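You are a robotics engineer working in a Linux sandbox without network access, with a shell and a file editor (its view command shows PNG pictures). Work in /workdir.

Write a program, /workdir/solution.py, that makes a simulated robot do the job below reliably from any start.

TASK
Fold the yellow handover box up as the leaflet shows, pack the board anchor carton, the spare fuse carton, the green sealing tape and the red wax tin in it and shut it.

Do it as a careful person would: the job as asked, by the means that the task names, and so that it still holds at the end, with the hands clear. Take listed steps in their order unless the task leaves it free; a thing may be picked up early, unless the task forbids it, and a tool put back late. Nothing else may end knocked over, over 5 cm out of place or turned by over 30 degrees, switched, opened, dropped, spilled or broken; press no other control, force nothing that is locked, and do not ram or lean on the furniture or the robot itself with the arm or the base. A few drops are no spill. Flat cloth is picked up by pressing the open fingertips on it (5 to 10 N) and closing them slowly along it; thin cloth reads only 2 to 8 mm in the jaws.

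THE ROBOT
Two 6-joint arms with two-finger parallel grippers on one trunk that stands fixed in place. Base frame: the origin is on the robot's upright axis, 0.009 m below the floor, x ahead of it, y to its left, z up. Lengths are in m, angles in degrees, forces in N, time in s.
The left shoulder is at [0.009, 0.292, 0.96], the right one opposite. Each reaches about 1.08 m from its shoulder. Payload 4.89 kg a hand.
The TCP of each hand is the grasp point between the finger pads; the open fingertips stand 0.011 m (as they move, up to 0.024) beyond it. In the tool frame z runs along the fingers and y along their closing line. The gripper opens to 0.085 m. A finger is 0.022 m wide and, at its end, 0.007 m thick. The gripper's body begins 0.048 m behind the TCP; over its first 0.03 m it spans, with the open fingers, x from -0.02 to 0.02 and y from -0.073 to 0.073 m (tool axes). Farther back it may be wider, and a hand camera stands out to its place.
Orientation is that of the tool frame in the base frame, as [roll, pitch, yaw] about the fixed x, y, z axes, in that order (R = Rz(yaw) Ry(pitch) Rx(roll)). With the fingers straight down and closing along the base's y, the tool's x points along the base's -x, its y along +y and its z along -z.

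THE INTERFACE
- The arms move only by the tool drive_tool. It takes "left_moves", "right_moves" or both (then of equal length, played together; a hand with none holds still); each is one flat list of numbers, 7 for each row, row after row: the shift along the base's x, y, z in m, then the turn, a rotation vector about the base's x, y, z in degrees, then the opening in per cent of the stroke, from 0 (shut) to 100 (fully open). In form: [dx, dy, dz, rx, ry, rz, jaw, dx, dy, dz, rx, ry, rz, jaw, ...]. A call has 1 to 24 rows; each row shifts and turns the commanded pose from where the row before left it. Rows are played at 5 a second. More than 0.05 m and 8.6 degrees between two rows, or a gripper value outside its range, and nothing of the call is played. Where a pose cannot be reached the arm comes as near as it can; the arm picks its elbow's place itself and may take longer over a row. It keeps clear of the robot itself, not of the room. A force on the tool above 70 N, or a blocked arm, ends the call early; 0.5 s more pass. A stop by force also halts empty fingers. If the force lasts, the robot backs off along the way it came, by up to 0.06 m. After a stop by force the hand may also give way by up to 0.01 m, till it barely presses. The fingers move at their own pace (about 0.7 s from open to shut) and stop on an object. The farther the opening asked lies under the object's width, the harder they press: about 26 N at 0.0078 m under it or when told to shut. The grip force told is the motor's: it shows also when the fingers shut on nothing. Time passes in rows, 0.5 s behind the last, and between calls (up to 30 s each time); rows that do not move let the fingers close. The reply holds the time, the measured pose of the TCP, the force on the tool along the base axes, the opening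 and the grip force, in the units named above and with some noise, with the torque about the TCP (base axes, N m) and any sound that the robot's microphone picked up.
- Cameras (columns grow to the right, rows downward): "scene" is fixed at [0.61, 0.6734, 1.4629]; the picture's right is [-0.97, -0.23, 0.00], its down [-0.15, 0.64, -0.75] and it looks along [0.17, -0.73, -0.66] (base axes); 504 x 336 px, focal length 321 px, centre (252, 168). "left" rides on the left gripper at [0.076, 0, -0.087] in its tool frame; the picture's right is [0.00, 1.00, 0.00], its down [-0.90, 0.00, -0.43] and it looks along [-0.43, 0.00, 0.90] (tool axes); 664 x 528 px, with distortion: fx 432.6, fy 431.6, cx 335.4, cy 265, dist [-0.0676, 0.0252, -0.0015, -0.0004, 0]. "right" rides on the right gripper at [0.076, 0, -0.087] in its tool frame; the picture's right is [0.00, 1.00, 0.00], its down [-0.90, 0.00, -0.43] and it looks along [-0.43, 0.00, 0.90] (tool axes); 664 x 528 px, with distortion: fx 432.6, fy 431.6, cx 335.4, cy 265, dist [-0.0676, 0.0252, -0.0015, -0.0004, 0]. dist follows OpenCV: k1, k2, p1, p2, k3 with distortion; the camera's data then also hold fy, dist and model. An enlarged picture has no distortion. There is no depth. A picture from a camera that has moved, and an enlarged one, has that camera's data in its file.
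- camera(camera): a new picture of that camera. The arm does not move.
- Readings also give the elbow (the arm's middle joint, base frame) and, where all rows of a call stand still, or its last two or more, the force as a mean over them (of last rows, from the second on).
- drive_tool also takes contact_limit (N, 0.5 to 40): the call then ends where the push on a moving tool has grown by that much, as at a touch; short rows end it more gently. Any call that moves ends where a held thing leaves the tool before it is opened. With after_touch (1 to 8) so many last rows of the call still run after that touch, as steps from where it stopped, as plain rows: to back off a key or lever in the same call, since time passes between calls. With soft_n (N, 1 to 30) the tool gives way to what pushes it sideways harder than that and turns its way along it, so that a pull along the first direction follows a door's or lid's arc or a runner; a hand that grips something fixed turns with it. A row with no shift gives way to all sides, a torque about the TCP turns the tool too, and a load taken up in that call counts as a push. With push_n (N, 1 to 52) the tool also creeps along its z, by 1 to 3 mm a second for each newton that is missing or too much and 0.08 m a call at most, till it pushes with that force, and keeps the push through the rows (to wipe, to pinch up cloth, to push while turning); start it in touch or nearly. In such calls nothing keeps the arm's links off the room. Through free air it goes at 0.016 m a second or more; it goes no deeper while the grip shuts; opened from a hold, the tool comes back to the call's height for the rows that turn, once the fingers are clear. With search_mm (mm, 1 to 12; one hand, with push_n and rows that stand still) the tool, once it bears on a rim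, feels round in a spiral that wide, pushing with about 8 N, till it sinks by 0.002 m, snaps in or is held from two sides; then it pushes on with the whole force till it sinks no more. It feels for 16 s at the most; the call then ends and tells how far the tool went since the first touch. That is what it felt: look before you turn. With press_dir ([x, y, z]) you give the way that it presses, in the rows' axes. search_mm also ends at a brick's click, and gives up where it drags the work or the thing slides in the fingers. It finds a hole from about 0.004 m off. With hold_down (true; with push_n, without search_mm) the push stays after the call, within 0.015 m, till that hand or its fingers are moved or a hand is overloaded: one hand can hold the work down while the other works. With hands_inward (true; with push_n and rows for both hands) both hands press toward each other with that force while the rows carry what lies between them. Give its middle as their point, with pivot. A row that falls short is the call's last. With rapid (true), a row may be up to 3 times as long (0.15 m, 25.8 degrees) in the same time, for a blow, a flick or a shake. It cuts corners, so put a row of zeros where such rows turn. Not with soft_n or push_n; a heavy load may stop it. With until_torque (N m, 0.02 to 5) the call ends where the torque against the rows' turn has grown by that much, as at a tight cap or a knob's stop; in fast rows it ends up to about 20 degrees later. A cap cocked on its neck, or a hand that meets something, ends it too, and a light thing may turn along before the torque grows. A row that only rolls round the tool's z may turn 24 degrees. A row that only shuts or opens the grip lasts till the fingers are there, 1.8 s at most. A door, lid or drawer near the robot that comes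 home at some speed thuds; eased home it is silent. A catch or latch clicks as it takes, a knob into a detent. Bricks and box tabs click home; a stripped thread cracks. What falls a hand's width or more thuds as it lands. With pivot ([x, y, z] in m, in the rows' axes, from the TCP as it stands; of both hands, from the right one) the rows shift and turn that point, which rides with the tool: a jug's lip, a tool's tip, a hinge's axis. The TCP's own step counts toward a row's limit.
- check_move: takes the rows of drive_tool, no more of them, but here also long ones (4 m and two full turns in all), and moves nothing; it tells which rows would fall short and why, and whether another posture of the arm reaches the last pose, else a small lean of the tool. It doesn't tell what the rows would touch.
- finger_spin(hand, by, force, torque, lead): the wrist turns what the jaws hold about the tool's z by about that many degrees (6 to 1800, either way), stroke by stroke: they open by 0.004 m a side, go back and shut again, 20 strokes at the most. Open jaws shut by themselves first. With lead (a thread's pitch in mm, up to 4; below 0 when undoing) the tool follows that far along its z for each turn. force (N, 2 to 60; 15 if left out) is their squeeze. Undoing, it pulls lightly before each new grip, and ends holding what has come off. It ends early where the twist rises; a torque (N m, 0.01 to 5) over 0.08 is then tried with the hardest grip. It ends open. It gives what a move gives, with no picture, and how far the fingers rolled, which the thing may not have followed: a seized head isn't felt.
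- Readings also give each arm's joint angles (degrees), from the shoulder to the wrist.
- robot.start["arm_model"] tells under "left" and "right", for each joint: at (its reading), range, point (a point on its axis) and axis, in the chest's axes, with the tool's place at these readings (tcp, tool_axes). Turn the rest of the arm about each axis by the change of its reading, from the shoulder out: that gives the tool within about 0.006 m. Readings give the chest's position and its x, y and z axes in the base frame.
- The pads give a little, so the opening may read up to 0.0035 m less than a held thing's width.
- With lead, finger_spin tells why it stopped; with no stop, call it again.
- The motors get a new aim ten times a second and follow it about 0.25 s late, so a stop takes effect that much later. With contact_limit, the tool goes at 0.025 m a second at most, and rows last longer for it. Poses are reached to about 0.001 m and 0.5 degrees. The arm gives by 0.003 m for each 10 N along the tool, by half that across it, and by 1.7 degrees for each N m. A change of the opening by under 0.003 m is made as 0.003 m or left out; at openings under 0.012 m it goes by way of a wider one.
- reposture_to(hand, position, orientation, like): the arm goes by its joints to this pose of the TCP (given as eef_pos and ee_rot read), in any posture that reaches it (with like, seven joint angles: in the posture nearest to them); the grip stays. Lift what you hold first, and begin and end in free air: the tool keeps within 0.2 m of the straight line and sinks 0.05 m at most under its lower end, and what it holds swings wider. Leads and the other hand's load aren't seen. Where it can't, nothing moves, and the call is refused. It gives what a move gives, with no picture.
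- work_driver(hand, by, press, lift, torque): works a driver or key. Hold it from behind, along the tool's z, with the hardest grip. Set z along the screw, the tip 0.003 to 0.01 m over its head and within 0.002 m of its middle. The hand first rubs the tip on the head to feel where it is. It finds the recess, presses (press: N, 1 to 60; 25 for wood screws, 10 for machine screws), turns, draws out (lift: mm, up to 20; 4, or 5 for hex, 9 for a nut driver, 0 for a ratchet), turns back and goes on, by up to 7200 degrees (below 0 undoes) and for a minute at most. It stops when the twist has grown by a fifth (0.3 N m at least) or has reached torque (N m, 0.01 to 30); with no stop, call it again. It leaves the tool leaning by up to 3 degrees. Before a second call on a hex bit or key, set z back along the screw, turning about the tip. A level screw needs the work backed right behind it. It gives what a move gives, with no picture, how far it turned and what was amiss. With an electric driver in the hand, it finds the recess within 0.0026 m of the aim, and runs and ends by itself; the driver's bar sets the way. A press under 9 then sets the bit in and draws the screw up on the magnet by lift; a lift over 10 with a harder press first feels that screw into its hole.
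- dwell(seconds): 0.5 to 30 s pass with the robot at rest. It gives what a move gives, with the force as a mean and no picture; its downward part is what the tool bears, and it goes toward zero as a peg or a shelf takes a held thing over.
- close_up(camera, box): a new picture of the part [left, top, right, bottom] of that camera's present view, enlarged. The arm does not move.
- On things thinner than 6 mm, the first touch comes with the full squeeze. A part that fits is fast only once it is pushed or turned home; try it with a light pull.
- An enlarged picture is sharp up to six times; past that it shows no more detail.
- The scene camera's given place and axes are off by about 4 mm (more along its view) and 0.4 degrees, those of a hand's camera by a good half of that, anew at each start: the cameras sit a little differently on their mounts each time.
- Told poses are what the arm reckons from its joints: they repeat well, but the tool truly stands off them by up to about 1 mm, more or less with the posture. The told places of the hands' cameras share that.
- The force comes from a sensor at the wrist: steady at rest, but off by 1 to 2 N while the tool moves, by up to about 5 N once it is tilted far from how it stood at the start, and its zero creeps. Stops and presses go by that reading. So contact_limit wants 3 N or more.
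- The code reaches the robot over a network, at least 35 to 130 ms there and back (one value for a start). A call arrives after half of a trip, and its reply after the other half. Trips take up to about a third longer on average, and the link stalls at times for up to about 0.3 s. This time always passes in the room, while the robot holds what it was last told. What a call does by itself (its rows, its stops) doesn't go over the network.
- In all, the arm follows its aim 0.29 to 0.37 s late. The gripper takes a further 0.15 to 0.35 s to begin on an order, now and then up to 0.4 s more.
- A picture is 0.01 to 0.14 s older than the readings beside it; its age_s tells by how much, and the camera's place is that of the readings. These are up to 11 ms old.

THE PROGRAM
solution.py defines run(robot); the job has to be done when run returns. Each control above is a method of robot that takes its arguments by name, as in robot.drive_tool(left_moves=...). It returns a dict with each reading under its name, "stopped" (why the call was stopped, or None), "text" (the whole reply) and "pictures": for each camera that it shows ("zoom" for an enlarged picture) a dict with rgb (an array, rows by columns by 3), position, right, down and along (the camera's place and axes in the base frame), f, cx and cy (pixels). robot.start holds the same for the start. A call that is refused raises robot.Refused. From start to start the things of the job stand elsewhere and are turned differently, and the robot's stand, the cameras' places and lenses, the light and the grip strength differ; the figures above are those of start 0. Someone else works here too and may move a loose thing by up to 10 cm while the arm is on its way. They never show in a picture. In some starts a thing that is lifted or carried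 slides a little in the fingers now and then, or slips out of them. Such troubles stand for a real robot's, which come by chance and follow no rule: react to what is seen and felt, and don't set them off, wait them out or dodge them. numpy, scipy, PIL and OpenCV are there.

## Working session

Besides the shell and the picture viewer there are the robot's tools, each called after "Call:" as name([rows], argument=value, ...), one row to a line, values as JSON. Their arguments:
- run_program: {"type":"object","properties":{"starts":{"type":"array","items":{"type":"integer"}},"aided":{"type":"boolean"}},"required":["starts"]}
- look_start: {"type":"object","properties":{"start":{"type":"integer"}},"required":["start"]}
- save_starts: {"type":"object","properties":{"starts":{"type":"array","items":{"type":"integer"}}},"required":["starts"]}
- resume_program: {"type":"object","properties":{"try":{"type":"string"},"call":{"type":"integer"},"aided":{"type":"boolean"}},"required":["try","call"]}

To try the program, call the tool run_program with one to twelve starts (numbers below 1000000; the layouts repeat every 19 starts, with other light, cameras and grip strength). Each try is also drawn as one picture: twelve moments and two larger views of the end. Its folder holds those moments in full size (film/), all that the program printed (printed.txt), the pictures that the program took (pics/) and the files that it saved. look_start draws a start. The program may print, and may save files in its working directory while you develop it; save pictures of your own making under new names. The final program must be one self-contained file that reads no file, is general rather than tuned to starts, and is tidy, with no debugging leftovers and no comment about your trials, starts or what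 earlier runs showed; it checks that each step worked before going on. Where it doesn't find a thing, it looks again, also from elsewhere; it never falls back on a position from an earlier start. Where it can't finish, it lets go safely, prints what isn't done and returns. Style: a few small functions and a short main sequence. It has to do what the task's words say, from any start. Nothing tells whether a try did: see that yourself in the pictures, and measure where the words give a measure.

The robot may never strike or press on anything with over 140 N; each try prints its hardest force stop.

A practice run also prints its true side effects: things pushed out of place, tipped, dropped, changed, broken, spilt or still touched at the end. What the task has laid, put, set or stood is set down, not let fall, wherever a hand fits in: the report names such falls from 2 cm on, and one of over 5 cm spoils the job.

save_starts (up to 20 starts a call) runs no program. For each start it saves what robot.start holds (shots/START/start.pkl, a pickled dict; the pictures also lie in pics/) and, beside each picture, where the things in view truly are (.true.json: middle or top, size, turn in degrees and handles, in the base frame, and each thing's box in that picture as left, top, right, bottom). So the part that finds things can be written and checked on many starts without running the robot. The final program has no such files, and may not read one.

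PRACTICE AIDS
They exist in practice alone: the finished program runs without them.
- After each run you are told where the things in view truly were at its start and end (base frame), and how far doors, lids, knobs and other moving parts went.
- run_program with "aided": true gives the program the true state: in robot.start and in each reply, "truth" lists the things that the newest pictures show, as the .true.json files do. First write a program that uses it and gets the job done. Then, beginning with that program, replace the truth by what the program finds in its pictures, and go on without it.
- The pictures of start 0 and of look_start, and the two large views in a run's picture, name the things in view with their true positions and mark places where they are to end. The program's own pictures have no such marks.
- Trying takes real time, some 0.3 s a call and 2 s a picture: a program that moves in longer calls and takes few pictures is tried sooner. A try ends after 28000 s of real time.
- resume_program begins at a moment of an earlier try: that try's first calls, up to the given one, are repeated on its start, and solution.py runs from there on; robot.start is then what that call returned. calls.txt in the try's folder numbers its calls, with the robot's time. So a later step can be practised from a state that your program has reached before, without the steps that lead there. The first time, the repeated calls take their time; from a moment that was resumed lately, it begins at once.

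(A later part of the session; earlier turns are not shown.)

```bash
cd /workdir && cat dev/see.py dev/plan.py
```

```text
# ---------------------------------------------------------------- seeing

def prism(outline, height):
    """Points along the lower and the upper rim of a flat solid."""
    corners = np.array(outline, float)
    edges = zip(corners, np.roll(corners, -1, axis=0))
    rim = np.vstack([np.linspace(a, b, int(np.linalg.norm(b - a) / 7) + 1, endpoint=False) for a, b in edges])
    return np.vstack([np.insert(rim, 2, z, axis=1) for z in (0, height)])


def band(start, end, half, end_half=None):
    return [(-half, start), (half, start), (end_half or half, end), (-(end_half or half), end)]


def blank_panels():
    """For each panel of the flat blank: the panel it hangs on, the way to its hinge, and its rims."""
    panels = {"floor": (None, X, band(-96.5, 96.5, 91.5)),
              "front": ("floor", -96.5 * Y, band(-96.5, -149.6, 92.5)),
              "wall top": ("front", -149.6 * Y, band(-149.6, -156.3, 88)),
              "inner wall": ("wall top", -156.3 * Y, band(-156.3, -207, 88, 85)),
              "back": ("floor", 96.5 * Y, band(96.5, 149.7, 92)),
              "lid": ("back", 149.7 * Y, band(149.7, 332.7, 87)),
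              "flap": ("lid", 332.7 * Y, band(332.7, 376, 82, 70))}
    side = np.array([(91.5, -93.2), (143.5, -93.2), (143.5, 93.2), (91.5, 93.2)])
    ear = np.array([(94, 93.2), (141.5, 93.2), (141.5, 134), (131.5, 152.5), (94, 152.5)])
    wing = np.array([(87, 157), (95, 158), (103, 164), (113, 175), (123, 190), (130, 207), (130, 307), (87, 325)])
    for s, where in SIDES.items():
        panels[f"{where} side"] = ("floor", s * HALF_X * X, side * (s, 1))
        panels[f"{where} wing"] = ("lid", s * WING_X * X, wing * (s, 1))
        for e, end in ENDS.items():
            panels[f"{where} {end} ear"] = (f"{where} side", e * EAR_Y * Y, ear * (s, e))
    return {name: (parent, hinge, prism(outline, CARD)) for name, (parent, hinge, outline) in panels.items()}


PANELS = blank_panels()


def box_shape(figures):
    """The rims of all panels in the robot's frame, for the box's place and the angles of its creases."""
    frames, solids = {None: frame(figures)}, []
    for name, (parent, hinge, rims) in PANELS.items():
        origin, axes = frames[parent]
        if figures.get(name):
            bent = axes @ turn((hinge[1], -hinge[0], 0), figures[name])
            origin, axes = origin + (axes - bent) @ (hinge + CARD / 2 * Z), bent
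        frames[name] = origin, axes
        solids.append(origin + rims @ axes.T)
    return solids


def grid(way, cell):
    steps = np.arange(-way, way + cell / 2, cell)
    return np.stack(np.meshgrid(steps, steps, 0), axis=-1)[:, :, 0]


def sample(image, pixels, outside=0.0):
    return map_coordinates(image, [pixels[..., 1], pixels[..., 0]], output=float, order=1, cval=outside)


def cleaned(mask, specks, holes):
    for change, size in ((cv2.MORPH_OPEN, specks), (cv2.MORPH_CLOSE, holes)):
        mask = cv2.morphologyEx(np.uint8(mask), change, cv2.getStructuringElement(cv2.MORPH_ELLIPSE, (size, size)))
    return mask


class View:
    """One picture, with the way from each pixel to the edge of the thing sought, at first the yellow card."""

    def __init__(self, camera, picture):
        self.camera, self.picture = camera, picture
        self.rgb = cv2.GaussianBlur(np.asarray(picture["rgb"], np.float32), (3, 3), 0.6)
        red, green, blue = self.rgb.transpose(2, 0, 1)
        self.yellow = (np.minimum(red, green) - blue) / (np.maximum(red, green) + 8)
        row, column = np.indices(red.shape) / np.reshape(red.shape, (2, 1, 1))
        self.fingers = np.uint8((camera in HANDS) & (row > 0.57) & (abs(column - 0.5) > 0.18))
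        arms = (self.yellow < 0.05) | (self.yellow < 0.35) & (self.rgb.max(axis=2) < 60)
        self.seek(cleaned(self.yellow > 0.35, 3, 9), cleaned(arms, 7, 5))

    def seek(self, mask, hidden=0):
        self.mask, self.hidden = mask, cv2.dilate(self.fingers | hidden, np.ones((7, 7), np.uint8))
        way = cv2.distanceTransform(1 - mask, cv2.DIST_L2, 5) - cv2.distanceTransform(mask, cv2.DIST_L2, 5)
        self.way_to_edge = cv2.GaussianBlur(way + mask - 0.5, (5, 5), 1.0)

    def eye(self, figures):
        """The camera's place and axes, with the error of its mount taken out."""
        axes = np.column_stack([unit(self.picture[k]) for k in ("right", "down", "along")])
        error = [figures.get((self.camera, i), 0.0) for i in range(6)]
        place = 1000 * np.asarray(self.picture["position"]) + axes @ error[:3]
        return place, axes @ Rotation.from_rotvec(error[3:], degrees=True).as_matrix()

    def pixels(self, figures, points):
        place, axes = self.eye(figures)
        seen = (points - place) @ axes
        u, v = (seen[..., i] / np.maximum(seen[..., 2], 1) for i in (0, 1))
        k1, k2, p1, p2, k3 = self.picture.get("dist", np.zeros(5))
        r = np.minimum(u * u + v * v, 1.5)
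        scale = 1 + k1 * r + k2 * r ** 2 + k3 * r ** 3 + 2 * p1 * v + 2 * p2 * u
        column = self.picture["cx"] + self.picture["f"] * (u * scale + p2 * r)
        row = self.picture["cy"] + self.picture.get("fy", self.picture["f"]) * (v * scale + p1 * r)
        return np.stack([column, row], axis=-1) - 0.5

    def misses(self, figures, solids):
        return sample(self.way_to_edge, self.pixels(figures, np.vstack(solids)))

    def on_outline(self, figures, solids):
        """Which rim points make up the solids' outline, as far as this picture shows it."""
        rims = [self.pixels(figures, solid) for solid in solids]
        covered = np.zeros_like(self.mask)
        for rim in rims:
            cv2.fillConvexPoly(covered, cv2.convexHull(np.clip(rim, -3000, 3000).round().astype(np.int32)), 1)
        inside = cv2.erode(cv2.dilate(covered, np.ones((5, 5), np.uint8)), np.ones((7, 7), np.uint8))
        return sample(inside | self.hidden, np.vstack(rims), outside=1) < 0.7


def take_view(rig, camera):
    rig.wait(0.5)
    return View(camera, rig.robot.camera(camera=camera)["pictures"][camera])


def fit(figures, shape, views, spreads):
    """Adjusts the figures named in spreads to lay the shape's outline on the edges seen; gives the share that fits."""
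    def misses(change):
        figures.update(zip(spreads, start + change * spread))
        solids = shape(figures)
        return np.concatenate([view.misses(figures, solids) for view in views])

    start, spread = np.array([(figures.get(name, 0.0), spreads[name]) for name in spreads]).T
    change = np.zeros(len(spreads))
    for gate in (30, 20, 12, 7, 4, 3):
        outline = np.concatenate([view.on_outline(figures, shape(figures)) for view in views])
        near = outline & (abs(misses(change)) < gate)
        change = least_squares(lambda c: np.append(misses(c)[near] / gate, c / 3), change, loss="soft_l1", f_scale=0.3,
                               max_nfev=12).x
        close = abs(misses(change)) < 2.5
    return (outline & close).sum() / max(outline.sum(), 1)


def search(figures, views, way, angle):
    """Moves the box's place, by up to that way and angle, to where its panels cover the most yellow."""
    shifts = grid(way, 10).reshape(-1, 3)
    found = []
    for yaw in figures["yaw"] + np.arange(-angle, angle + 1, 5):
        solids = box_shape({**figures, "yaw": yaw})
        points = np.vstack([0.9 * solid + 0.1 * solid.mean(axis=0) for solid in solids])[::5] + shifts[:, None]
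        cover = sum(sample(np.maximum(view.mask, 0.6 * view.hidden), view.pixels(figures, points), 0.6) for view in views)
        score = cover.mean(axis=1)
        found.append((score.max(), yaw, *shifts[score.argmax()]))
    _, yaw, dx, dy, _ = max(found)
    figures.update(x=figures["x"] + dx, y=figures["y"] + dy, yaw=yaw)


def patches(view, figures, middle, way, cell):
    """The outlines of what is sought in a view, laid on the level plane through middle; the largest first."""
    flat = sample(view.mask, view.pixels(figures, middle + grid(way, cell))) > 0.5
    flat = cleaned(cleaned(flat, 1, 5), 5, 17)
    outlines = cv2.findContours(flat, cv2.RETR_EXTERNAL, cv2.CHAIN_APPROX_SIMPLE)[0]
    outlines = [np.float32(outline[:, 0] * cell - way + middle[:2]) for outline in outlines]
    return sorted(outlines, key=cv2.contourArea, reverse=True)


def spot_blank(figures, view):
    """Finds the flat blank in one picture, knowing nothing of its place."""
    outlines = patches(view, figures, frame(figures)[0], 900, 2.5)
    if not outlines:
        return False
    x, y = cv2.minAreaRect(outlines[0])[0]
    figures.update(x=x, y=y - 85)
    search(figures, [view], 150, 55)
    return fit(figures, box_shape, [view], {"x": 20, "y": 20, "z": 10, "yaw": 5}) > 0.7

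# ---------------------------------------------------------------- finding the box and making room

def spare_reach(rig, hand, way_point):
    """How much farther the arm could stretch at this way point."""
    tcp, axes, _ = way_point
    wrist = rig.world(tcp - 242 * axes[:, 2]) - SHOULDER[hand]
    fingers = frame(rig.known)[1] @ axes[:, 2]
    way = np.maximum(np.linalg.norm(wrist[..., :2], axis=-1), 150)
    tilt = np.arctan2(wrist[..., :2] @ fingers[:2] / way, -fingers[2])
    return 812 - np.hypot(np.sqrt(way ** 2 - 134 ** 2) - 100 * np.cos(tilt), wrist[..., 2] - 100 * np.sin(tilt))


def toward_shoulder(rig, hand, point):
    return unit((rig.local(SHOULDER[hand]) - point) * (1, 1, 0))


def hover(rig, hand, tcp, axes):
    """Takes the open hand to a place in the air, or as near to it as the arm gets without folding up or stretching out."""
    tcp = np.array(tcp, float)
    tcp += max(340 - rig.world(tcp - 242 * axes[:, 2])[0], 0) * frame(rig.known)[1][0]
    while spare_reach(rig, hand, (tcp, axes, 85)) < 20:
        tcp += 5 * toward_shoulder(rig, hand, tcp)
    rig.travel(hand, (tcp, axes, 85))


def stand_by(rig, hand, back=0):
    """Takes the hand out of the other's way, to where its camera sees the box."""
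    if hand == "right":
        hover(rig, hand, (-70 - back, -210 - back, 240 + back), pointing(-X, -Y, 15))
    elif rig.known.get("back", 0) > 15:
        hover(rig, hand, (-225, 200 + back, 310 + back), pointing(-X, -X, 25))
    else:
        hover(rig, hand, (-70 - back, 260 + back, 240 + back), pointing(-X, Y, 15))


def fit_box(rig, views, *creases):
    """Follows the box's place and the named creases; False if the pictures show something else."""
    spreads = {"x": 10, "y": 10, "yaw": 3, **dict.fromkeys(creases, 5)}
    guesses = [{}] + [{name: rig.known[name] + change} for change in (-12, 12, -26, 26) for name in creases]
    best, best_share = None, 0.75
    for way, guess in [(0, guess) for guess in guesses] + [(140, {})]:
        figures = {**rig.known, **guess}
        search(figures, views, way, way / 4)
        share = fit(figures, box_shape, views, spreads)
        if share > best_share:
            best, best_share = figures, share
        if share > 0.88:
            break
    rig.known = best or rig.known
    return best is not None


def looks_right(rig, *creases):
    for back in (0, 60):
        for hand in HANDS:
            stand_by(rig, hand, back)
        if fit_box(rig, [take_view(rig, hand) for hand in HANDS], *creases):
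            return True
    return False


def look(rig, *creases):
    if not looks_right(rig, *creases):
        raise Failed("the box does not look as it should")


def view_blank(rig):
    """Looks at the blank from all round, which gives its place and also how the hands' cameras sit."""
    views = []
    stand_by(rig, "left")
    for hand, stations in (("right", ((-60, -140, -Y), (-60, 0, Y))), ("left", ((0, 60, -Y), (60, 60, -X), (-60, 200, Y)))):
        for x, y, camera_side in stations:
            hover(rig, hand, (x, y, 260), pointing(camera_side))
            views.append(take_view(rig, hand))
        stand_by(rig, hand)
        views.append(take_view(rig, hand))
    spreads = {"x": 15, "y": 15, "yaw": 3, **{(hand, i): 4 if i < 3 else 0.3 for hand in HANDS for i in range(6)}}
    if fit(rig.known, box_shape, views, {"z": 15, **spreads}) > 0.85 and feel_table(rig):
        fit(rig.known, box_shape, views, spreads)
        return views


def feel_table(rig):
    touched = touch_card(rig, "left", (-30, 40), pointing(-X)) is not None
    if touched:
        rig.known["z"] += rig.tip("left")[2] - CARD
    let_go(rig, "left")
    stand_by(rig, "left")
    return touched


def table_border(rig, views, side):
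    """Points on the straight line where the bare table ends on that side of the blank, and the way off it."""
    spots = rig.world(grid(600, 4))
    seen = np.array([1 - sample(view.fingers, view.pixels(rig.known, spots), 1) for view in views])
    wood = np.array([sample(np.minimum(view.yellow, 0.2), view.pixels(rig.known, spots)) for view in views])
    wood = np.where(seen.any(axis=0), (wood * seen).sum(axis=0) / (seen.sum(axis=0) + 1e-9), np.nan)
    angle, way, along = np.meshgrid(np.arange(-45, 46), np.arange(100, 420, 4), np.arange(-400, 400, 10), indexing="ij")
    out = side * np.stack([cos(angle), sin(angle), 0 * angle], axis=-1)
    lines = out * way[..., None] + np.cross(Z, out) * along[..., None]
    inner, outer = (sample(wood, (lines + step * out + 600) / 4, np.nan) for step in (-6, 6))
    contrast = np.nan_to_num(inner - outer)
    best = np.unravel_index(contrast.sum(axis=2).argmax(), contrast.shape[:2])
    marked = np.convolve(contrast[best], np.ones(5), "same")
    return rig.world(lines[best][marked >= 0.4 * marked.max()]), frame(rig.known)[1] @ -out[best][0]


def survey(rig):
    """find the box and the spares"""
    for camera in ("scene", "scene", "left", "right", "scene"):
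        views = spot_blank(rig.known, take_view(rig, camera)) and view_blank(rig)
        if views:
            rig.table_edge, rig.leaflet = table_border(rig, views, -1), table_border(rig, views, 1)[0]
            return find_items(rig, ITEMS)
        rig.known = dict(FIRST_GUESS)
        for hand in HANDS:
            stand_by(rig, hand, 70)
    raise Failed("the flat box is not to be seen")
```

```bash
cd /workdir && cat dev/dbg.py dev/y2.py dev/y3.py mk.py sec ed.py
```

```text
# ---- development aids ----
import builtins, pickle, os, traceback
def log(*a):
    with open('log.txt','a') as f: builtins.print(*a,file=f)
def print(*a): log(*a); builtins.print(*a)
def _f(v,n=0): return ','.join('%.*f'%(n,x) for x in v)
_AB={'near':'l','far':'r','front':'f','back':'b'}
def _abbr(k):
    return {'front':'fw','back':'bw','flap':'lf','near wing':'llw','far wing':'rlw'}.get(k) or ''.join(_AB.get(w,w[0]) for w in k.split())
class Spy:
    def __init__(s,robot):
        s._r=robot; s.start=robot.start; s.Refused=robot.Refused; s.n=0; s.truth={}; s.fresh=set(); s.rig=None; s.note(robot.start)
    def note(s,r):
        if r.get('truth'):
            s.fresh=set()
            for t in r['truth']:
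                k=t['name'].replace('yellow handover box','').strip() or 'box'; s.truth[k]=t; s.fresh.add(k)
    def true_pose(s):
        b=s.truth['box']; A=[];B=[]
        for k,q in (('left side',(-91.5,0)),('right side',(91.5,0)),('back wall',(0,96.5)),('front wall',(0,-96.5))):
            if k in s.fresh: A.append(q);B.append(np.array(s.truth[k]['pivot'][:2])*1000)
        A=np.array(A+[(0,0)])@(1,1j);B=np.array(B+[np.array(b['centre'][:2])*1000])@(1,1j)
        yaw=np.degrees(np.angle(((B-B.mean())*np.conj(A-A.mean())).sum())) if len(A)>3 else b['yaw']
        c=(B-A*np.exp(1j*np.radians(yaw))).mean()
        return np.array([c.real,c.imag,(sum(b['foot_top_z'])+b['centre'][2])*1000/3-1.4]),yaw
    def ang(s):
        g=s.rig
        if 'box' not in s.truth or g is None: return ''
        c,yaw=s.true_pose()
        return '| %s y%.1f t%d '%(_f(g.local(c),1),yaw-g.known['yaw'],s.truth['box']['tilt'])+s.changed()
    def changed(s):
        old=s.__dict__.setdefault('old',{}); out=[]
        for k,t in sorted(s.truth.items()):
            if 'now' in t and k in s.fresh and abs(t['now']-old.get(k,0))>0.7: old[k]=t['now']; out.append(''.join(w[0] for w in k.split())+'=%.0f'%t['now'])
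        return ' '.join(out)
    def __getattr__(s,name):
        fn=getattr(s._r,name)
        def call(**kw):
            r=fn(**kw); s.n+=1; s.note(r); g=s.rig
            if g is None: return r
            extra=[l for l in r['text'].split('\n') if l and not l.startswith(('left_','right_','chest','time_s','left joints','right joints'))]
            extra=' | '.join(extra).replace('the force on the tool changed by as much as was asked; the commanded pose now lies on the row\'s line, as far along as the tool got','touch')[:260]
            if name=='drive_tool':
                g.reading=r
                for h in ('left','right'):
                    if h+'_moves' in kw: log(s.n,h[0].upper(),_f(g.tip(h),1),'g%.1f'%g.gap(h),'F',_f(g.force(h),1),s.ang(),extra and '!! '+extra)
            if name=='dwell':
                c=s.changed()
                if c or extra: log(s.n,'wait',c,extra and '!! '+extra)
            if name=='camera':
                pickle.dump(dict(camera=kw['camera'],picture=r['pictures'][kw['camera']],known=dict(g.known),truth={k:s.truth[k] for k in s.fresh},pose=s.true_pose() if 'box' in s.truth else None),open('v%03d.pkl'%s.n,'wb'))
            return r
        return call
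_fit=fit
def fit(figures,shape,views,spreads):
    q=_fit(figures,shape,views,spreads); s=SPY[0]
    if shape is box_shape:
        e=''
        if 'box' in s.truth: c,yaw=s.true_pose(); e='err %s y%.1f'%(_f((frame(figures)[0]-c)@frame(figures)[1],1),figures['yaw']-yaw)
        T={''.join(w[0] for w in k.split()):t['now'] for k,t in s.truth.items() if 'now' in t}
        log(s.n,'FIT %.2f'%q,_f(frame(figures)[0],1),'%.1f'%figures['yaw'],e,' '.join('%s=%.0f'%(_abbr(k),figures[k])+('/%.0f'%T[_abbr(k)] if _abbr(k) in T else '') for k in PANELS if figures.get(k)))
    return q
SPY=[]
def snap(rig,c=(0,0,30),r=170):
    s=rig.robot
    cam=SC[0] if SC else s._r.camera(camera='scene')['pictures']['scene']
    if not SC: s.n+=1
    SC[:]=[cam]
    d=rig.world(np.array(c,float))/1000-cam['position']; z=d@cam['along']; u=cam['cx']+cam['f']*(d@cam['right'])/z; v=cam['cy']+cam['f']*(d@cam['down'])/z; w=cam['f']*r/1000/z
    s.close_up(camera='scene',box=[int(max(0,u-w)),int(max(0,v-w/1.5)),int(min(504,u+w)),int(min(336,v+w/1.5))]); log(s.n,'snap',s.ang())
SC=[]
def checkpoint(rig,name):
    pickle.dump(dict(n=rig.robot.n,name=name,at=rig.reading['left_eef_pos'],state={k:v for k,v in rig.__dict__.items() if k not in('robot','reading')}),open('cp_%s.pkl'%name,'wb')); log('== checkpoint',name,rig.robot.n,'t=%.0f'%rig.reading['time_s'])
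def begin(robot):
    spy=Spy(robot); SPY[:]=[spy]; cp=None
    if RESUME:
        cp=min(map(pickle.loads,RESUME),key=lambda c:np.linalg.norm(np.subtract(c['at'],robot.start['left_eef_pos']))); spy.n=cp['n']
    rig=Rig(spy); spy.rig=rig
    if cp: rig.__dict__.update(cp['state'])
    return rig,cp and cp['name']
def dev_run(robot,steps):
    rig,done=begin(robot); names=[f.__name__ for f in steps]
    for f in steps[names.index(done)+1 if done in names else 0:]:
        try: f(rig)
        except Exception as e:
            print('FAILED',f.__name__,repr(e)); log(traceback.format_exc()[-600:]); snap(rig,(0,50,30),260); return
        rig.wait(0.5); checkpoint(rig,f.__name__)
    print('DONE')
_best=best_shift
def best_shift(rig,*a):
    s=_best(rig,*a); log('SHIFT',_f(s),'reach',[round(float(max(spare_reach(rig,h,(w[0]+s,*w[1:])) for h in hs))) for hs,w in a[0]],'edge',[round(float(off_table_edge(rig,rig.world(s+(*p,0))))) for p in a[1]]); return s
_spot=spot_item
def spot_item(rig,view,item):
    ok=_spot(rig,view,item); t=rig.robot.truth.get(item.name); e=''
    if ok:
        f,d=rig.items[item.name]; e=_f(rig.local(f))
        if t: e+=' err %s a%.0f'%(_f(f-np.array([*t['centre'][:2],t['foot_top_z'][0]])*1000,1),(np.degrees(np.arctan2(d[1],d[0]))-t['yaw']+90)%180-90)
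    log(rig.robot.n,'ITEM',item.name,ok,e); return ok
def run(robot): dev_run(robot,[survey,place_blank,raise_sides,turn_ears_in,raise_front,roll_front,lock_front,place_tray,raise_back,pin_lid,fold_wings,crease_lid,pack,shut_lid])
def trial(rig,name,hinge,out,width,lean,press,aside,stages,step):
    hand='left'; axes=pointing(Y,out,lean,aside); hinge=np.array([*hinge,CARD/2])
    def at(r, up, angle=0):
        return pose(swing(hinge, out, r, angle) + (up - CARD / 2) * Z, axes, 85, out)
    rig.move(hand,rig.shifted(hand,15*Z),at(width+14,25),at(width+14,7)); rig.wait(0.5); free=rig.force(hand)
    rig.move(hand,at(width+14,-2.5),step=3)
    for r in width-np.arange(-3,16,3):
        rig.move(hand,at(r,-2.5),step=3)
        if (rig.force(hand)-free)@out>6.5: break
    r,level=(rig.tip(hand, out) - hinge) @ out-0.45*press,rig.tip(hand,out)[2]
    rig.move(hand,at(r,level-2))
    z0=rig.tip(hand,out)[2]; a0=rig.robot.truth[name]['now']; F=rig.force(hand)-free
    s='EXP %s l%g p%g a%g s%g: a0 %.1f z0 %.1f F %.0f,%.0f |'%(name[0],lean,press,aside,step,a0,z0,F@out,F[2]); last=0
    for a in stages:
        if a: rig.move(hand,*[at(r,level,b) for b in np.linspace(last,a,3)[1:]],step=step); last=a
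        else: rig.wait(3)
        an=rig.robot.truth[name]['now']; F=rig.force(hand)-free; lag=rig.tip(hand,out)[2]-z0-width*(sin(an)-sin(a0))
        if lag>3: s+=' SLIP'; break
        s+=' %.0f lag %.2f F %.0f;'%(an,lag,F@out)
    log(s)
    rig.move(hand,at(width+14,0,last),step=4)
def exper(rig):
    for rep in range(2):
      for lean,press,aside,stages,step in [(6,9,0,(6,12,17,0),3),(6,13,0,(6,12,17,0),3),(3,9,0,(6,12,17,0),3),(3,13,0,(6,12,17,0),3),(6,11,0,(17,0),0.7),(4,11,8,(6,12,17,0),3),(12,11,0,(6,12,17,0),3)]:
        for name,s in (('right lid wing',1),('left lid wing',-1)):
            trial(rig,name,(s*WING_X,290-15*rep),s*X,42.5,lean,press,aside,stages,step)
def run(robot): dev_run(robot,[pin_lid,exper])
#!/usr/bin/env python3
"""mk.py [NNN[,NNN..]:checkpoint] files... -> solution.py"""
import sys,glob,pickle,py_compile
a=sys.argv[1:]; R=[]
if ':' in a[0]:
    rs,c=a.pop(0).split(':')
    for r in rs.split(','):
        d=glob.glob('/workdir/runs/'+(r.replace('/','_start') if '/' in r else r+'_*'))[0]; b=open(d+'/cp_%s.pkl'%c,'rb').read(); R.append(b); print('resume',d.split('/')[-1],pickle.loads(b)['n'])
open('/workdir/solution.py','w').write(''.join(open('/workdir/dev/%s.py'%f).read()+'\n' for f in a)+('RESUME=%r\n'%R if 'dbg' in a else ''))
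py_compile.compile('/workdir/solution.py',doraise=True)
#!/bin/bash
# sec RUN/START step [lines]: log of one step
f=runs/${1/\//_start}/log.txt
awk -v s="$2" '/^== checkpoint/||/^FAILED/{ if($3==s||$2==s){printf "%s",b; print; exit}; b=""; next}{b=b $0 "\n"}' $f | sed 's/ t0 / /; s/stopped in row/row/; s/; the commanded.*//' | cut -c1-${3:-170}
def sub(f,a,b,n=1):
    p='/workdir/dev/%s.py'%f; s=open(p).read(); assert s.count(a)>=1,(f,a); assert n==0 or s.count(a)==n,(f,a,s.count(a)); open(p,'w').write(s.replace(a,b))
def fn(f,name,new):
    """replace a top-level function or a method by name"""
    import ast
    p='/workdir/dev/%s.py'%f; s=open(p).read(); L=s.split('\n')
    n=[x for x in ast.walk(ast.parse(s)) if isinstance(x,(ast.FunctionDef,ast.ClassDef)) and x.name==name][0]
    a,b=n.lineno-1,n.end_lineno
    if not new.strip():
        while b<len(L) and not L[b].strip(): b+=1
        L[a:b]=[]
    else: L[a:b]=new.strip('\n').split('\n')
    open(p,'w').write('\n'.join(L))
```

```bash
cd /workdir && ./mk.py 044/0:fold_wings $(cat parts) dbg y2
```

```text
resume 044_start0 605
```

Call:
resume_program(try="044_start0", call=605, aided=true)

```text
start 0: the program ran to its end; ended at 1369 s after 181 calls; force stops 0; side effects: none; picture: runs/046_start0/film.png
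truly, at the start (base frame, m): yellow handover box middle [0.763, -0.014, 0.755], turned -22.0 degrees; board anchor carton middle [0.739, -0.327, 0.776], turned 46.0 degrees; yellow handover box inside top [0.764, -0.012, 0.757], turned -22.0 degrees; spare fuse carton middle [0.739, -0.459, 0.776], turned 52.0 degrees; green sealing tape middle [0.804, -0.383, 0.775], turned 49.0 degrees; red wax tin middle [0.674, -0.403, 0.776], turned 49.0 degrees; yellow handover box left side middle [0.654, 0.031, 0.755], turned to 0.0 degrees (shut 90.0, open 0.0); yellow handover box left back ear middle [0.7, 0.144, 0.755], turned to 0.0 degrees (shut 90.0, open 0.0); yellow handover box left front ear middle [0.608, -0.082, 0.755], turned to -0.0 degrees (shut 90.0, open 0.0); spares board middle [0.739, -0.393, 0.76], turned 49.0 degrees; yellow handover box back wall middle [0.81, 0.1, 0.755], turned to -0.0 degrees (shut 90.0, open 0.0); yellow handover box front wall middle [0.716, -0.128, 0.755], turned to -0.0 degrees (shut 90.0, open 0.0); yellow handover box left lid wing middle [0.756, 0.254, 0.755], turned to 0.0 degrees (shut 90.0, open 0.0); yellow handover box wall top middle [0.705, -0.155, 0.755], turned to -0.0 degrees (shut 90.0, open 0.0); yellow handover box inner wall middle [0.694, -0.183, 0.755], turned to -0.0 degrees (shut 90.0, open 0.0)
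truly, at the end (base frame, m): yellow handover box middle [0.71, 0.007, 0.755], turned -25.0 degrees; yellow handover box wall top middle [0.671, -0.078, 0.809], turned to 81.4 degrees (shut 90.0, open 0.0); yellow handover box front wall middle [0.669, -0.081, 0.782], turned to 89.5 degrees (shut 90.0, open 0.0); yellow handover box inner wall middle [0.672, -0.075, 0.783], turned to 97.7 degrees (shut 90.0, open 0.0); yellow handover box lid flap middle [0.674, -0.071, 0.784], turned to 86.7 degrees (shut 90.0, open 0.0); yellow handover box lid middle [0.713, 0.013, 0.807], turned to 93.1 degrees (shut 90.0, open 0.0); yellow handover box left lid wing middle [0.634, 0.046, 0.786], turned to 94.7 degrees (shut 90.0, open 0.0); yellow handover box left side middle [0.627, 0.045, 0.782], turned to 89.4 degrees (shut 90.0, open 0.0); yellow handover box right lid wing middle [0.789, -0.026, 0.786], turned to 93.5 degrees (shut 90.0, open 0.0); yellow handover box right side middle [0.793, -0.032, 0.782], turned to 89.4 degrees (shut 90.0, open 0.0); yellow handover box left back ear middle [0.693, 0.118, 0.782], turned to 89.6 degrees (shut 90.0, open 0.0); yellow handover box back wall middle [0.751, 0.095, 0.782], turned to 87.7 degrees (shut 90.0, open 0.0); spares board middle [0.739, -0.393, 0.76], turned 49.0 degrees
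truly, parts that move: yellow handover box left side turns from 90 (shut) to 0 (open) degrees: 0 at the start, 0 to 89.4 on the way, 89.4 at the end; yellow handover box left back ear turns from 90 (shut) to 0 (open) degrees: 0 at the start, 0 to 89.7 on the way, 89.6 at the end; yellow handover box left front ear turns from 90 (shut) to 0 (open) degrees: -0 at the start, -0 to 89.9 on the way, 89.6 at the end; yellow handover box back wall turns from 90 (shut) to 0 (open) degrees: -0 at the start, -0 to 87.9 on the way, 87.7 at the end; yellow handover box front wall turns from 90 (shut) to 0 (open) degrees: -0 at the start, -0 to 89.7 on the way, 89.5 at the end; yellow handover box left lid wing turns from 90 (shut) to 0 (open) degrees: 0 at the start, 0 to 164.6 on the way, 94.7 at the end; yellow handover box wall top turns from 90 (shut) to 0 (open) degrees: -0 at the start, -0 to 86.3 on the way, 81.4 at the end; yellow handover box inner wall turns from 90 (shut) to 0 (open) degrees: -0 at the start, -0 to 98 on the way, 97.7 at the end
DONE
```

View /workdir/runs/046_start0/film.png

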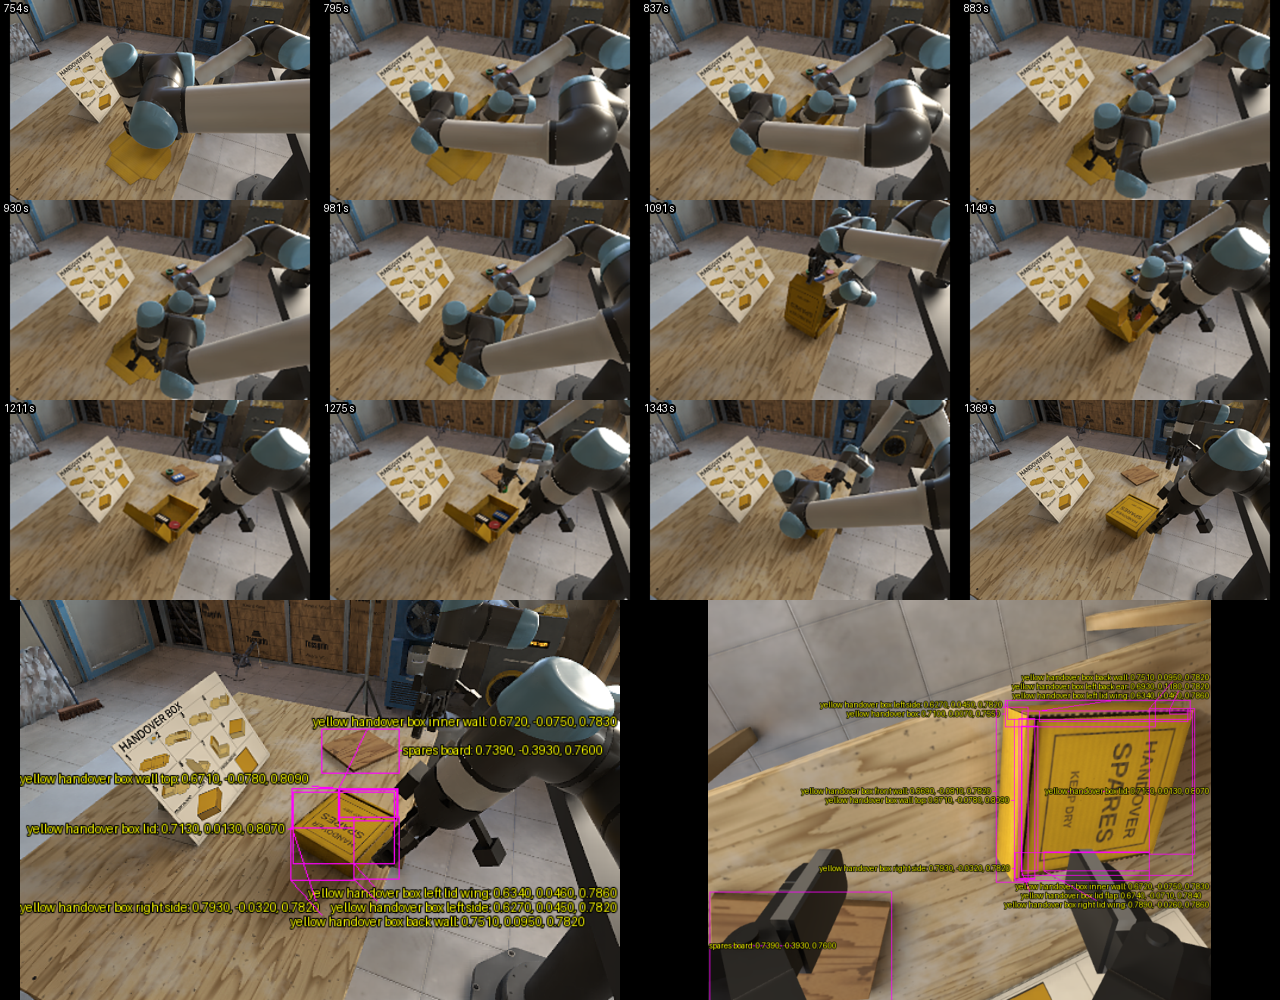

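```bash
cd /workdir && ./sec 046/0 pack 150; ./sec 046/0 shut_lid 200
```

```text
643 R 96.4,-410.9,229.1 g85.1 F -0.5,0.6,0.0 | -1.1,0.1,1.2 y-0.1  
645 ITEM red wax tin True 139,-389,12 err 0.6,-0.3,-1.3 a-49
647 R 138.4,-388.2,87.4 g85.1 F 0.2,-0.0,0.3 | -1.1,0.0,1.2 y-0.3  
649 ITEM red wax tin True 139,-389,12 err 1.0,-0.4,-1.3 a-4
650 R 138.8,-388.1,72.6 g66.4 F 0.5,0.8,0.1 | -1.1,0.0,1.2 y-0.3  
651 R 139.1,-388.3,14.7 g66.4 F 0.3,1.0,0.6 | -1.1,0.0,1.2 y-0.3  !! row 17 (right hand): touch
652 R 138.8,-388.3,19.6 g66.4 F 0.0,-0.1,-0.3 | -1.1,0.0,1.2 y-0.3  
653 R 139.5,-387.8,16.5 g51.2 F 0.2,0.1,-0.8 | -1.1,0.0,1.2 y-0.3  
655 FIT 0.94 711.5,7.2,752.7 -25.0 err 1.6,-0.4,-1.2 y0.0 fw=90/90 wt=88/81 iw=92/98 bw=26/27 l=42/41 lf=45/50 rs=89/89 rlw=97/94 rbe=81/82 rfe=90/90 
656 R 140.7,-386.7,45.6 g51.2 F 0.2,0.1,-1.0 | -1.6,0.4,1.2 y-0.0  
657 R -42.2,-185.0,45.8 g51.2 F 0.9,0.2,-0.6 | -1.6,0.6,1.2 y0.2  
658 R -41.2,-149.7,73.2 g51.2 F 0.1,0.6,-0.8 | -1.6,0.6,1.2 y0.2  
659 R -41.5,43.0,73.6 g51.2 F 0.9,-0.1,-0.5 | -1.6,0.6,1.2 y0.2  
660 R -40.9,43.6,11.2 g51.2 F 0.5,0.4,-0.1 | -1.7,0.6,1.2 y0.1 bw=23 l=39 rbe=81 !! row 19 (right hand): touch
661 R -41.9,43.3,12.5 g57.9 F 0.5,0.5,0.1 | -1.7,0.6,1.2 y0.1  
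662 R -41.6,43.3,102.5 g57.9 F -0.1,0.4,-0.7 | -1.7,0.6,1.2 y0.1  
664 R -63.4,0.8,228.8 g85.1 F -0.2,0.0,-0.7 | -1.8,0.5,1.2 y0.2  
666 ITEM red wax tin True -42,44,3 err 1.9,-0.6,-1.5 a39
668 R 179.2,-427.9,229.2 g85.1 F 0.3,0.7,-0.1 | -1.7,0.6,1.2 y0.1  
670 ITEM spare fuse carton True 224,-410,12 err 2.0,0.4,-1.3 a1
672 R 223.2,-408.9,86.5 g85.1 F 0.2,0.1,0.1 | -1.7,0.6,1.2 y0.1  
674 ITEM spare fuse carton True 223,-409,12 err 2.1,1.2,-1.3 a1
675 R 223.1,-408.1,71.6 g56.0 F 0.3,-0.2,0.7 | -1.7,0.6,1.2 y0.1  
676 R 223.7,-408.6,14.6 g56.3 F 0.0,0.4,0.9 | -1.7,0.6,1.2 y0.1  !! row 17 (right hand): touch
677 R 223.4,-408.8,18.6 g56.0 F -0.2,0.1,-0.5 | -1.7,0.6,1.2 y0.1  
678 R 223.6,-408.2,16.3 g41.3 F 0.1,0.0,-0.8 | -1.7,0.6,1.2 y0.1  
680 FIT 0.95 711.6,7.3,752.7 -25.0 err 1.6,-0.4,-1.2 y-0.2 fw=90/90 wt=88/81 iw=92/98 bw=21/23 l=41/39 lf=45/50 rs=89/89 rlw=97/94 rbe=81/81 rfe=90/90
681 R 223.6,-408.4,46.2 g41.3 F -0.5,0.4,-0.7 | -1.6,0.4,1.2 y0.2  
682 R 32.2,-183.7,45.4 g41.3 F 1.0,0.6,-0.1 | -1.8,0.4,1.2 y0.2  
683 R 32.0,-149.3,73.6 g41.3 F 0.4,-0.1,-0.5 | -1.8,0.4,1.2 y0.2  
684 R 31.9,44.4,73.4 g41.3 F 0.4,-0.4,-0.6 | -1.7,0.4,1.2 y0.2  
685 R 32.6,44.2,6.9 g41.3 F 0.0,0.4,0.5 | -1.3,0.6,1.2 y0.2  !! row 19 (right hand): touch
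686 R 32.3,44.2,8.1 g48.8 F -0.3,0.2,0.4 | -1.3,0.6,1.2 y0.2  
687 R 31.9,44.1,98.1 g48.8 F 0.4,0.6,-0.7 | -1.3,0.6,1.2 y0.2  
689 R 6.7,1.7,229.0 g85.1 F 0.7,-0.2,-0.4 | -1.3,0.6,1.2 y0.2  
691 ITEM spare fuse carton True 31,48,3 err 3.7,2.4,-1.5 a0
693 R 127.3,-316.7,229.2 g85.1 F 0.1,0.4,-0.3 | -1.3,0.5,1.2 y0.0  
695 ITEM board anchor carton True 170,-290,12 err 3.7,-0.5,-1.3 a-1
697 R 170.6,-289.9,87.8 g85.1 F 0.4,-0.0,0.2 | -1.3,0.6,1.2 y0.2  
699 ITEM board anchor carton True 168,-289,12 err 3.1,1.6,-1.3 a0
700 R 168.9,-288.9,73.2 g60.5 F 0.4,0.1,0.0 | -1.3,0.6,1.2 y0.2  
701 R 169.2,-288.9,14.4 g60.5 F 0.9,-0.0,0.6 | -1.3,0.6,1.2 y0.2  !! row 17 (right hand): touch
702 R 168.8,-288.7,19.1 g60.5 F -0.2,-0.5,-0.5 | -1.3,0.6,1.2 y0.2  
703 R 169.0,-288.0,16.6 g45.6 F -0.1,-0.3,-0.3 | -1.3,0.6,1.2 y0.2  
705 FIT 0.90 711.5,7.4,752.7 -25.1 err 0.9,-0.7,-1.2 y-0.1 fw=90/90 wt=88/81 iw=92/98 bw=21/23 l=41/39 lf=45/50 rs=89/89 rlw=97/94 rbe=81/81 rfe=90/90
706 R 169.7,-287.9,46.5 g45.6 F -0.2,-0.4,-1.3 | -0.9,0.7,1.2 y0.1  
707 R -29.5,-185.0,46.5 g45.6 F 0.7,-0.3,-0.6 | -1.2,0.5,1.2 y0.3  
708 R -30.0,-149.7,74.4 g45.6 F 0.5,-0.1,-0.5 | -1.2,0.5,1.2 y0.3  
709 R -29.6,-27.1,74.4 g45.6 F 0.3,-0.3,-0.9 | -1.2,0.5,1.2 y0.3  
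710 R -29.0,-26.8,7.2 g45.6 F 0.5,0.0,0.7 | -1.2,0.5,1.2 y0.3  !! row 19 (right hand): touch
711 R -29.3,-26.9,8.4 g52.8 F 0.5,0.0,0.4 | -1.2,0.5,1.2 y0.3  
712 R -29.6,-27.3,99.1 g52.8 F 1.0,0.2,-0.1 | -1.2,0.5,1.2 y0.3  
714 R -54.4,-67.7,228.6 g85.1 F 0.4,-0.2,-0.2 | -1.2,0.5,1.2 y0.3  
716 ITEM board anchor carton True -30,-22,3 err 5.4,3.0,-1.5 a-0
718 R 210.1,-337.4,228.9 g85.1 F -0.4,0.2,0.0 | -1.3,0.5,1.2 y0.3  
720 ITEM green sealing tape True 252,-314,12 err 2.0,-0.7,-1.3 a-49
722 R 251.4,-313.9,87.1 g85.1 F 0.0,0.2,0.3 | -0.9,0.7,1.2 y0.1  
724 ITEM green sealing tape True 252,-314,12 err 2.5,-0.6,-1.3 a-49
725 R 252.0,-314.0,71.5 g64.0 F 0.5,-0.2,0.6 | -0.9,0.7,1.2 y0.1  
726 R 251.9,-313.4,14.5 g64.0 F -0.0,0.1,1.3 | -0.9,0.7,1.2 y0.1  !! row 17 (right hand): touch
727 R 251.6,-313.4,19.1 g64.0 F 0.2,-0.4,-0.3 | -0.9,0.7,1.2 y0.1  
728 R 252.1,-313.0,16.1 g48.3 F 0.2,-0.5,0.1 | -0.9,0.7,1.2 y0.1  
730 FIT 0.92 711.6,7.4,752.7 -25.1 err 1.0,-0.6,-1.2 y-0.1 fw=90/90 wt=88/81 iw=92/98 bw=20/23 l=42/39 lf=45/50 rs=89/89 rlw=97/94 rbe=81/81 rfe=90/90
731 R 251.5,-313.8,45.6 g48.3 F 0.6,-0.1,-0.8 | -1.0,0.6,1.2 y0.1  
732 R 43.1,-184.9,45.9 g48.3 F 0.8,-0.3,-0.2 | -1.3,0.5,1.2 y0.3  
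733 R 43.4,-149.9,73.6 g48.3 F 0.1,0.0,-0.5 | -1.3,0.5,1.2 y0.3  
734 R 43.3,-24.4,72.9 g48.3 F 0.4,-0.0,-0.5 | -1.3,0.5,1.2 y0.3  
735 R 43.7,-24.1,7.0 g48.3 F 0.1,-0.3,0.9 | -1.3,0.5,1.2 y0.3  !! row 19 (right hand): touch
736 R 42.7,-24.7,8.3 g55.7 F 0.2,0.1,0.6 | -1.3,0.5,1.2 y0.3  
737 R 42.7,-24.9,98.2 g55.7 F -0.3,0.1,-0.2 | -1.3,0.5,1.2 y0.3  
739 R 15.4,-63.7,229.0 g85.1 F 0.1,0.4,-0.5 | -1.3,0.5,1.2 y0.3  
741 ITEM green sealing tape True 43,-20,3 err 4.4,2.8,-1.5 a51
== checkpoint pack 742 t=1291
744 L -220.4,200.1,300.3 g85.1 F 0.1,0.2,0.5 | -1.3,0.5,1.2 y0.3  
746 R -70.2,-207.5,228.6 g85.1 F -0.1,-0.3,-0.4 | -1.3,0.5,1.2 y0.3  
750 FIT 0.94 711.2,7.9,752.7 -24.8 err 0.7,-0.2,-1.2 y-0.0 fw=90/90 wt=88/81 iw=92/98 bw=21/23 l=42/39 lf=45/50 rs=89/89 rlw=97/94 rbe=81/81 rfe=90/90 ls=89/89 llw=97/96 lbe=81/82 lfe=90/90
752 R 0.8,-90.7,72.7 g0.0 F -0.3,-1.0,-0.5 | -0.7,0.2,1.2 y0.0  
753 R 0.7,-90.5,58.9 g0.0 F -0.6,-0.5,1.9 | -0.7,0.2,1.2 y0.0  
754 R 0.7,-90.5,58.2 g0.0 F -1.5,-1.3,8.7 | -0.7,0.2,1.2 y0.0  
755 R 0.7,-90.4,57.9 g0.0 F -1.2,-0.5,19.8 | -0.7,0.2,1.2 y0.0  
756 R 0.8,-90.1,57.8 g0.0 F -0.5,-1.8,24.3 | -0.7,0.2,1.2 y0.0  
757 R 0.9,-90.2,57.8 g0.0 F -2.0,-1.1,25.0 | -0.7,0.2,1.2 y0.0  
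758 R 0.8,-90.2,57.8 g0.0 F -1.8,-0.8,24.7 | -0.7,0.2,1.2 y0.0  
760 L -170.0,336.1,298.5 g85.1 F -0.3,0.9,-1.2 | -0.7,0.2,1.2 y0.0  
762 L 0.6,277.2,108.9 g52.5 F -0.1,1.1,-2.4 | -0.7,0.2,1.2 y0.0  
763 L 1.1,217.8,38.3 g52.5 F 0.1,1.0,-2.4 | -0.7,0.2,1.2 y0.0  
764 L 1.7,88.3,67.8 g54.4 F 0.8,3.1,0.1 | -0.6,0.2,1.2 y-0.2 bw=80 lbe=89 l=57 rbe=89 
765 L 1.9,82.9,66.4 g54.7 F -0.5,4.0,0.4 | -0.6,0.2,1.2 y-0.2 bw=86 l=56 
766 R 1.5,-160.5,78.4 g0.0 F 0.2,-1.3,-1.1 | -0.5,-0.9,1.2 y-0.2 l=55 
768 R -0.0,-112.0,164.0 g0.0 F -0.2,-1.6,-1.2 | -0.8,-0.9,1.2 y-0.1 bw=85 
769 L 1.6,78.2,60.1 g52.8 F 0.6,1.9,2.5 | -0.8,-0.9,1.2 y-0.1 bw=88 l=68 
770 R 0.1,-93.7,128.5 g0.0 F -0.1,-1.9,-0.5 | -0.7,-1.3,1.2 y-0.2  
771 R -0.2,-78.8,109.0 g0.0 F -1.1,-6.1,0.2 | -1.0,-1.5,1.2 y-0.2 bw=85 l=71 lf=88 
772 R 0.3,-86.0,66.9 g0.0 F -1.0,-6.3,0.7 | -0.5,-0.9,1.2 y-0.2 bw=87 l=83 lf=96 rlw=94 
773 L 1.8,77.6,55.9 g53.6 F -0.3,5.4,3.7 | -0.4,-0.4,1.2 y-0.2  
774 R -0.1,-133.8,101.3 g0.0 F -0.3,-1.5,-1.8 | -0.6,-1.6,1.2 y-0.2 lf=92 
775 L 2.2,76.0,52.8 g49.6 F -0.9,1.2,8.2 | -0.6,-1.6,1.2 y-0.2 bw=88 lbe=90 l=92 lf=87 rbe=90 
776 wait lf=87 
777 L 2.2,193.9,147.7 g46.4 F -0.0,1.3,-0.3 | -0.6,-1.6,1.2 y-0.2 llw=95 
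779 L -220.6,200.6,299.7 g85.1 F 1.3,0.0,0.3 | -0.6,-1.7,1.2 y-0.1  
781 R -70.4,-208.0,228.9 g85.1 F -0.0,-0.1,-0.3 | -0.6,-1.7,1.2 y-0.1  
785 FIT 0.98 711.3,6.5,752.7 -24.7 err 1.2,0.4,-1.2 y0.4 fw=90/90 wt=90/81 iw=90/98 bw=88/88 l=91/93 lf=90/87 rs=90/89 rlw=90/94 rbe=90/90 rfe=90/90 ls=90/89 llw=90/95 lbe=90/90 lfe=90/90
== checkpoint shut_lid 786 t=1369
```

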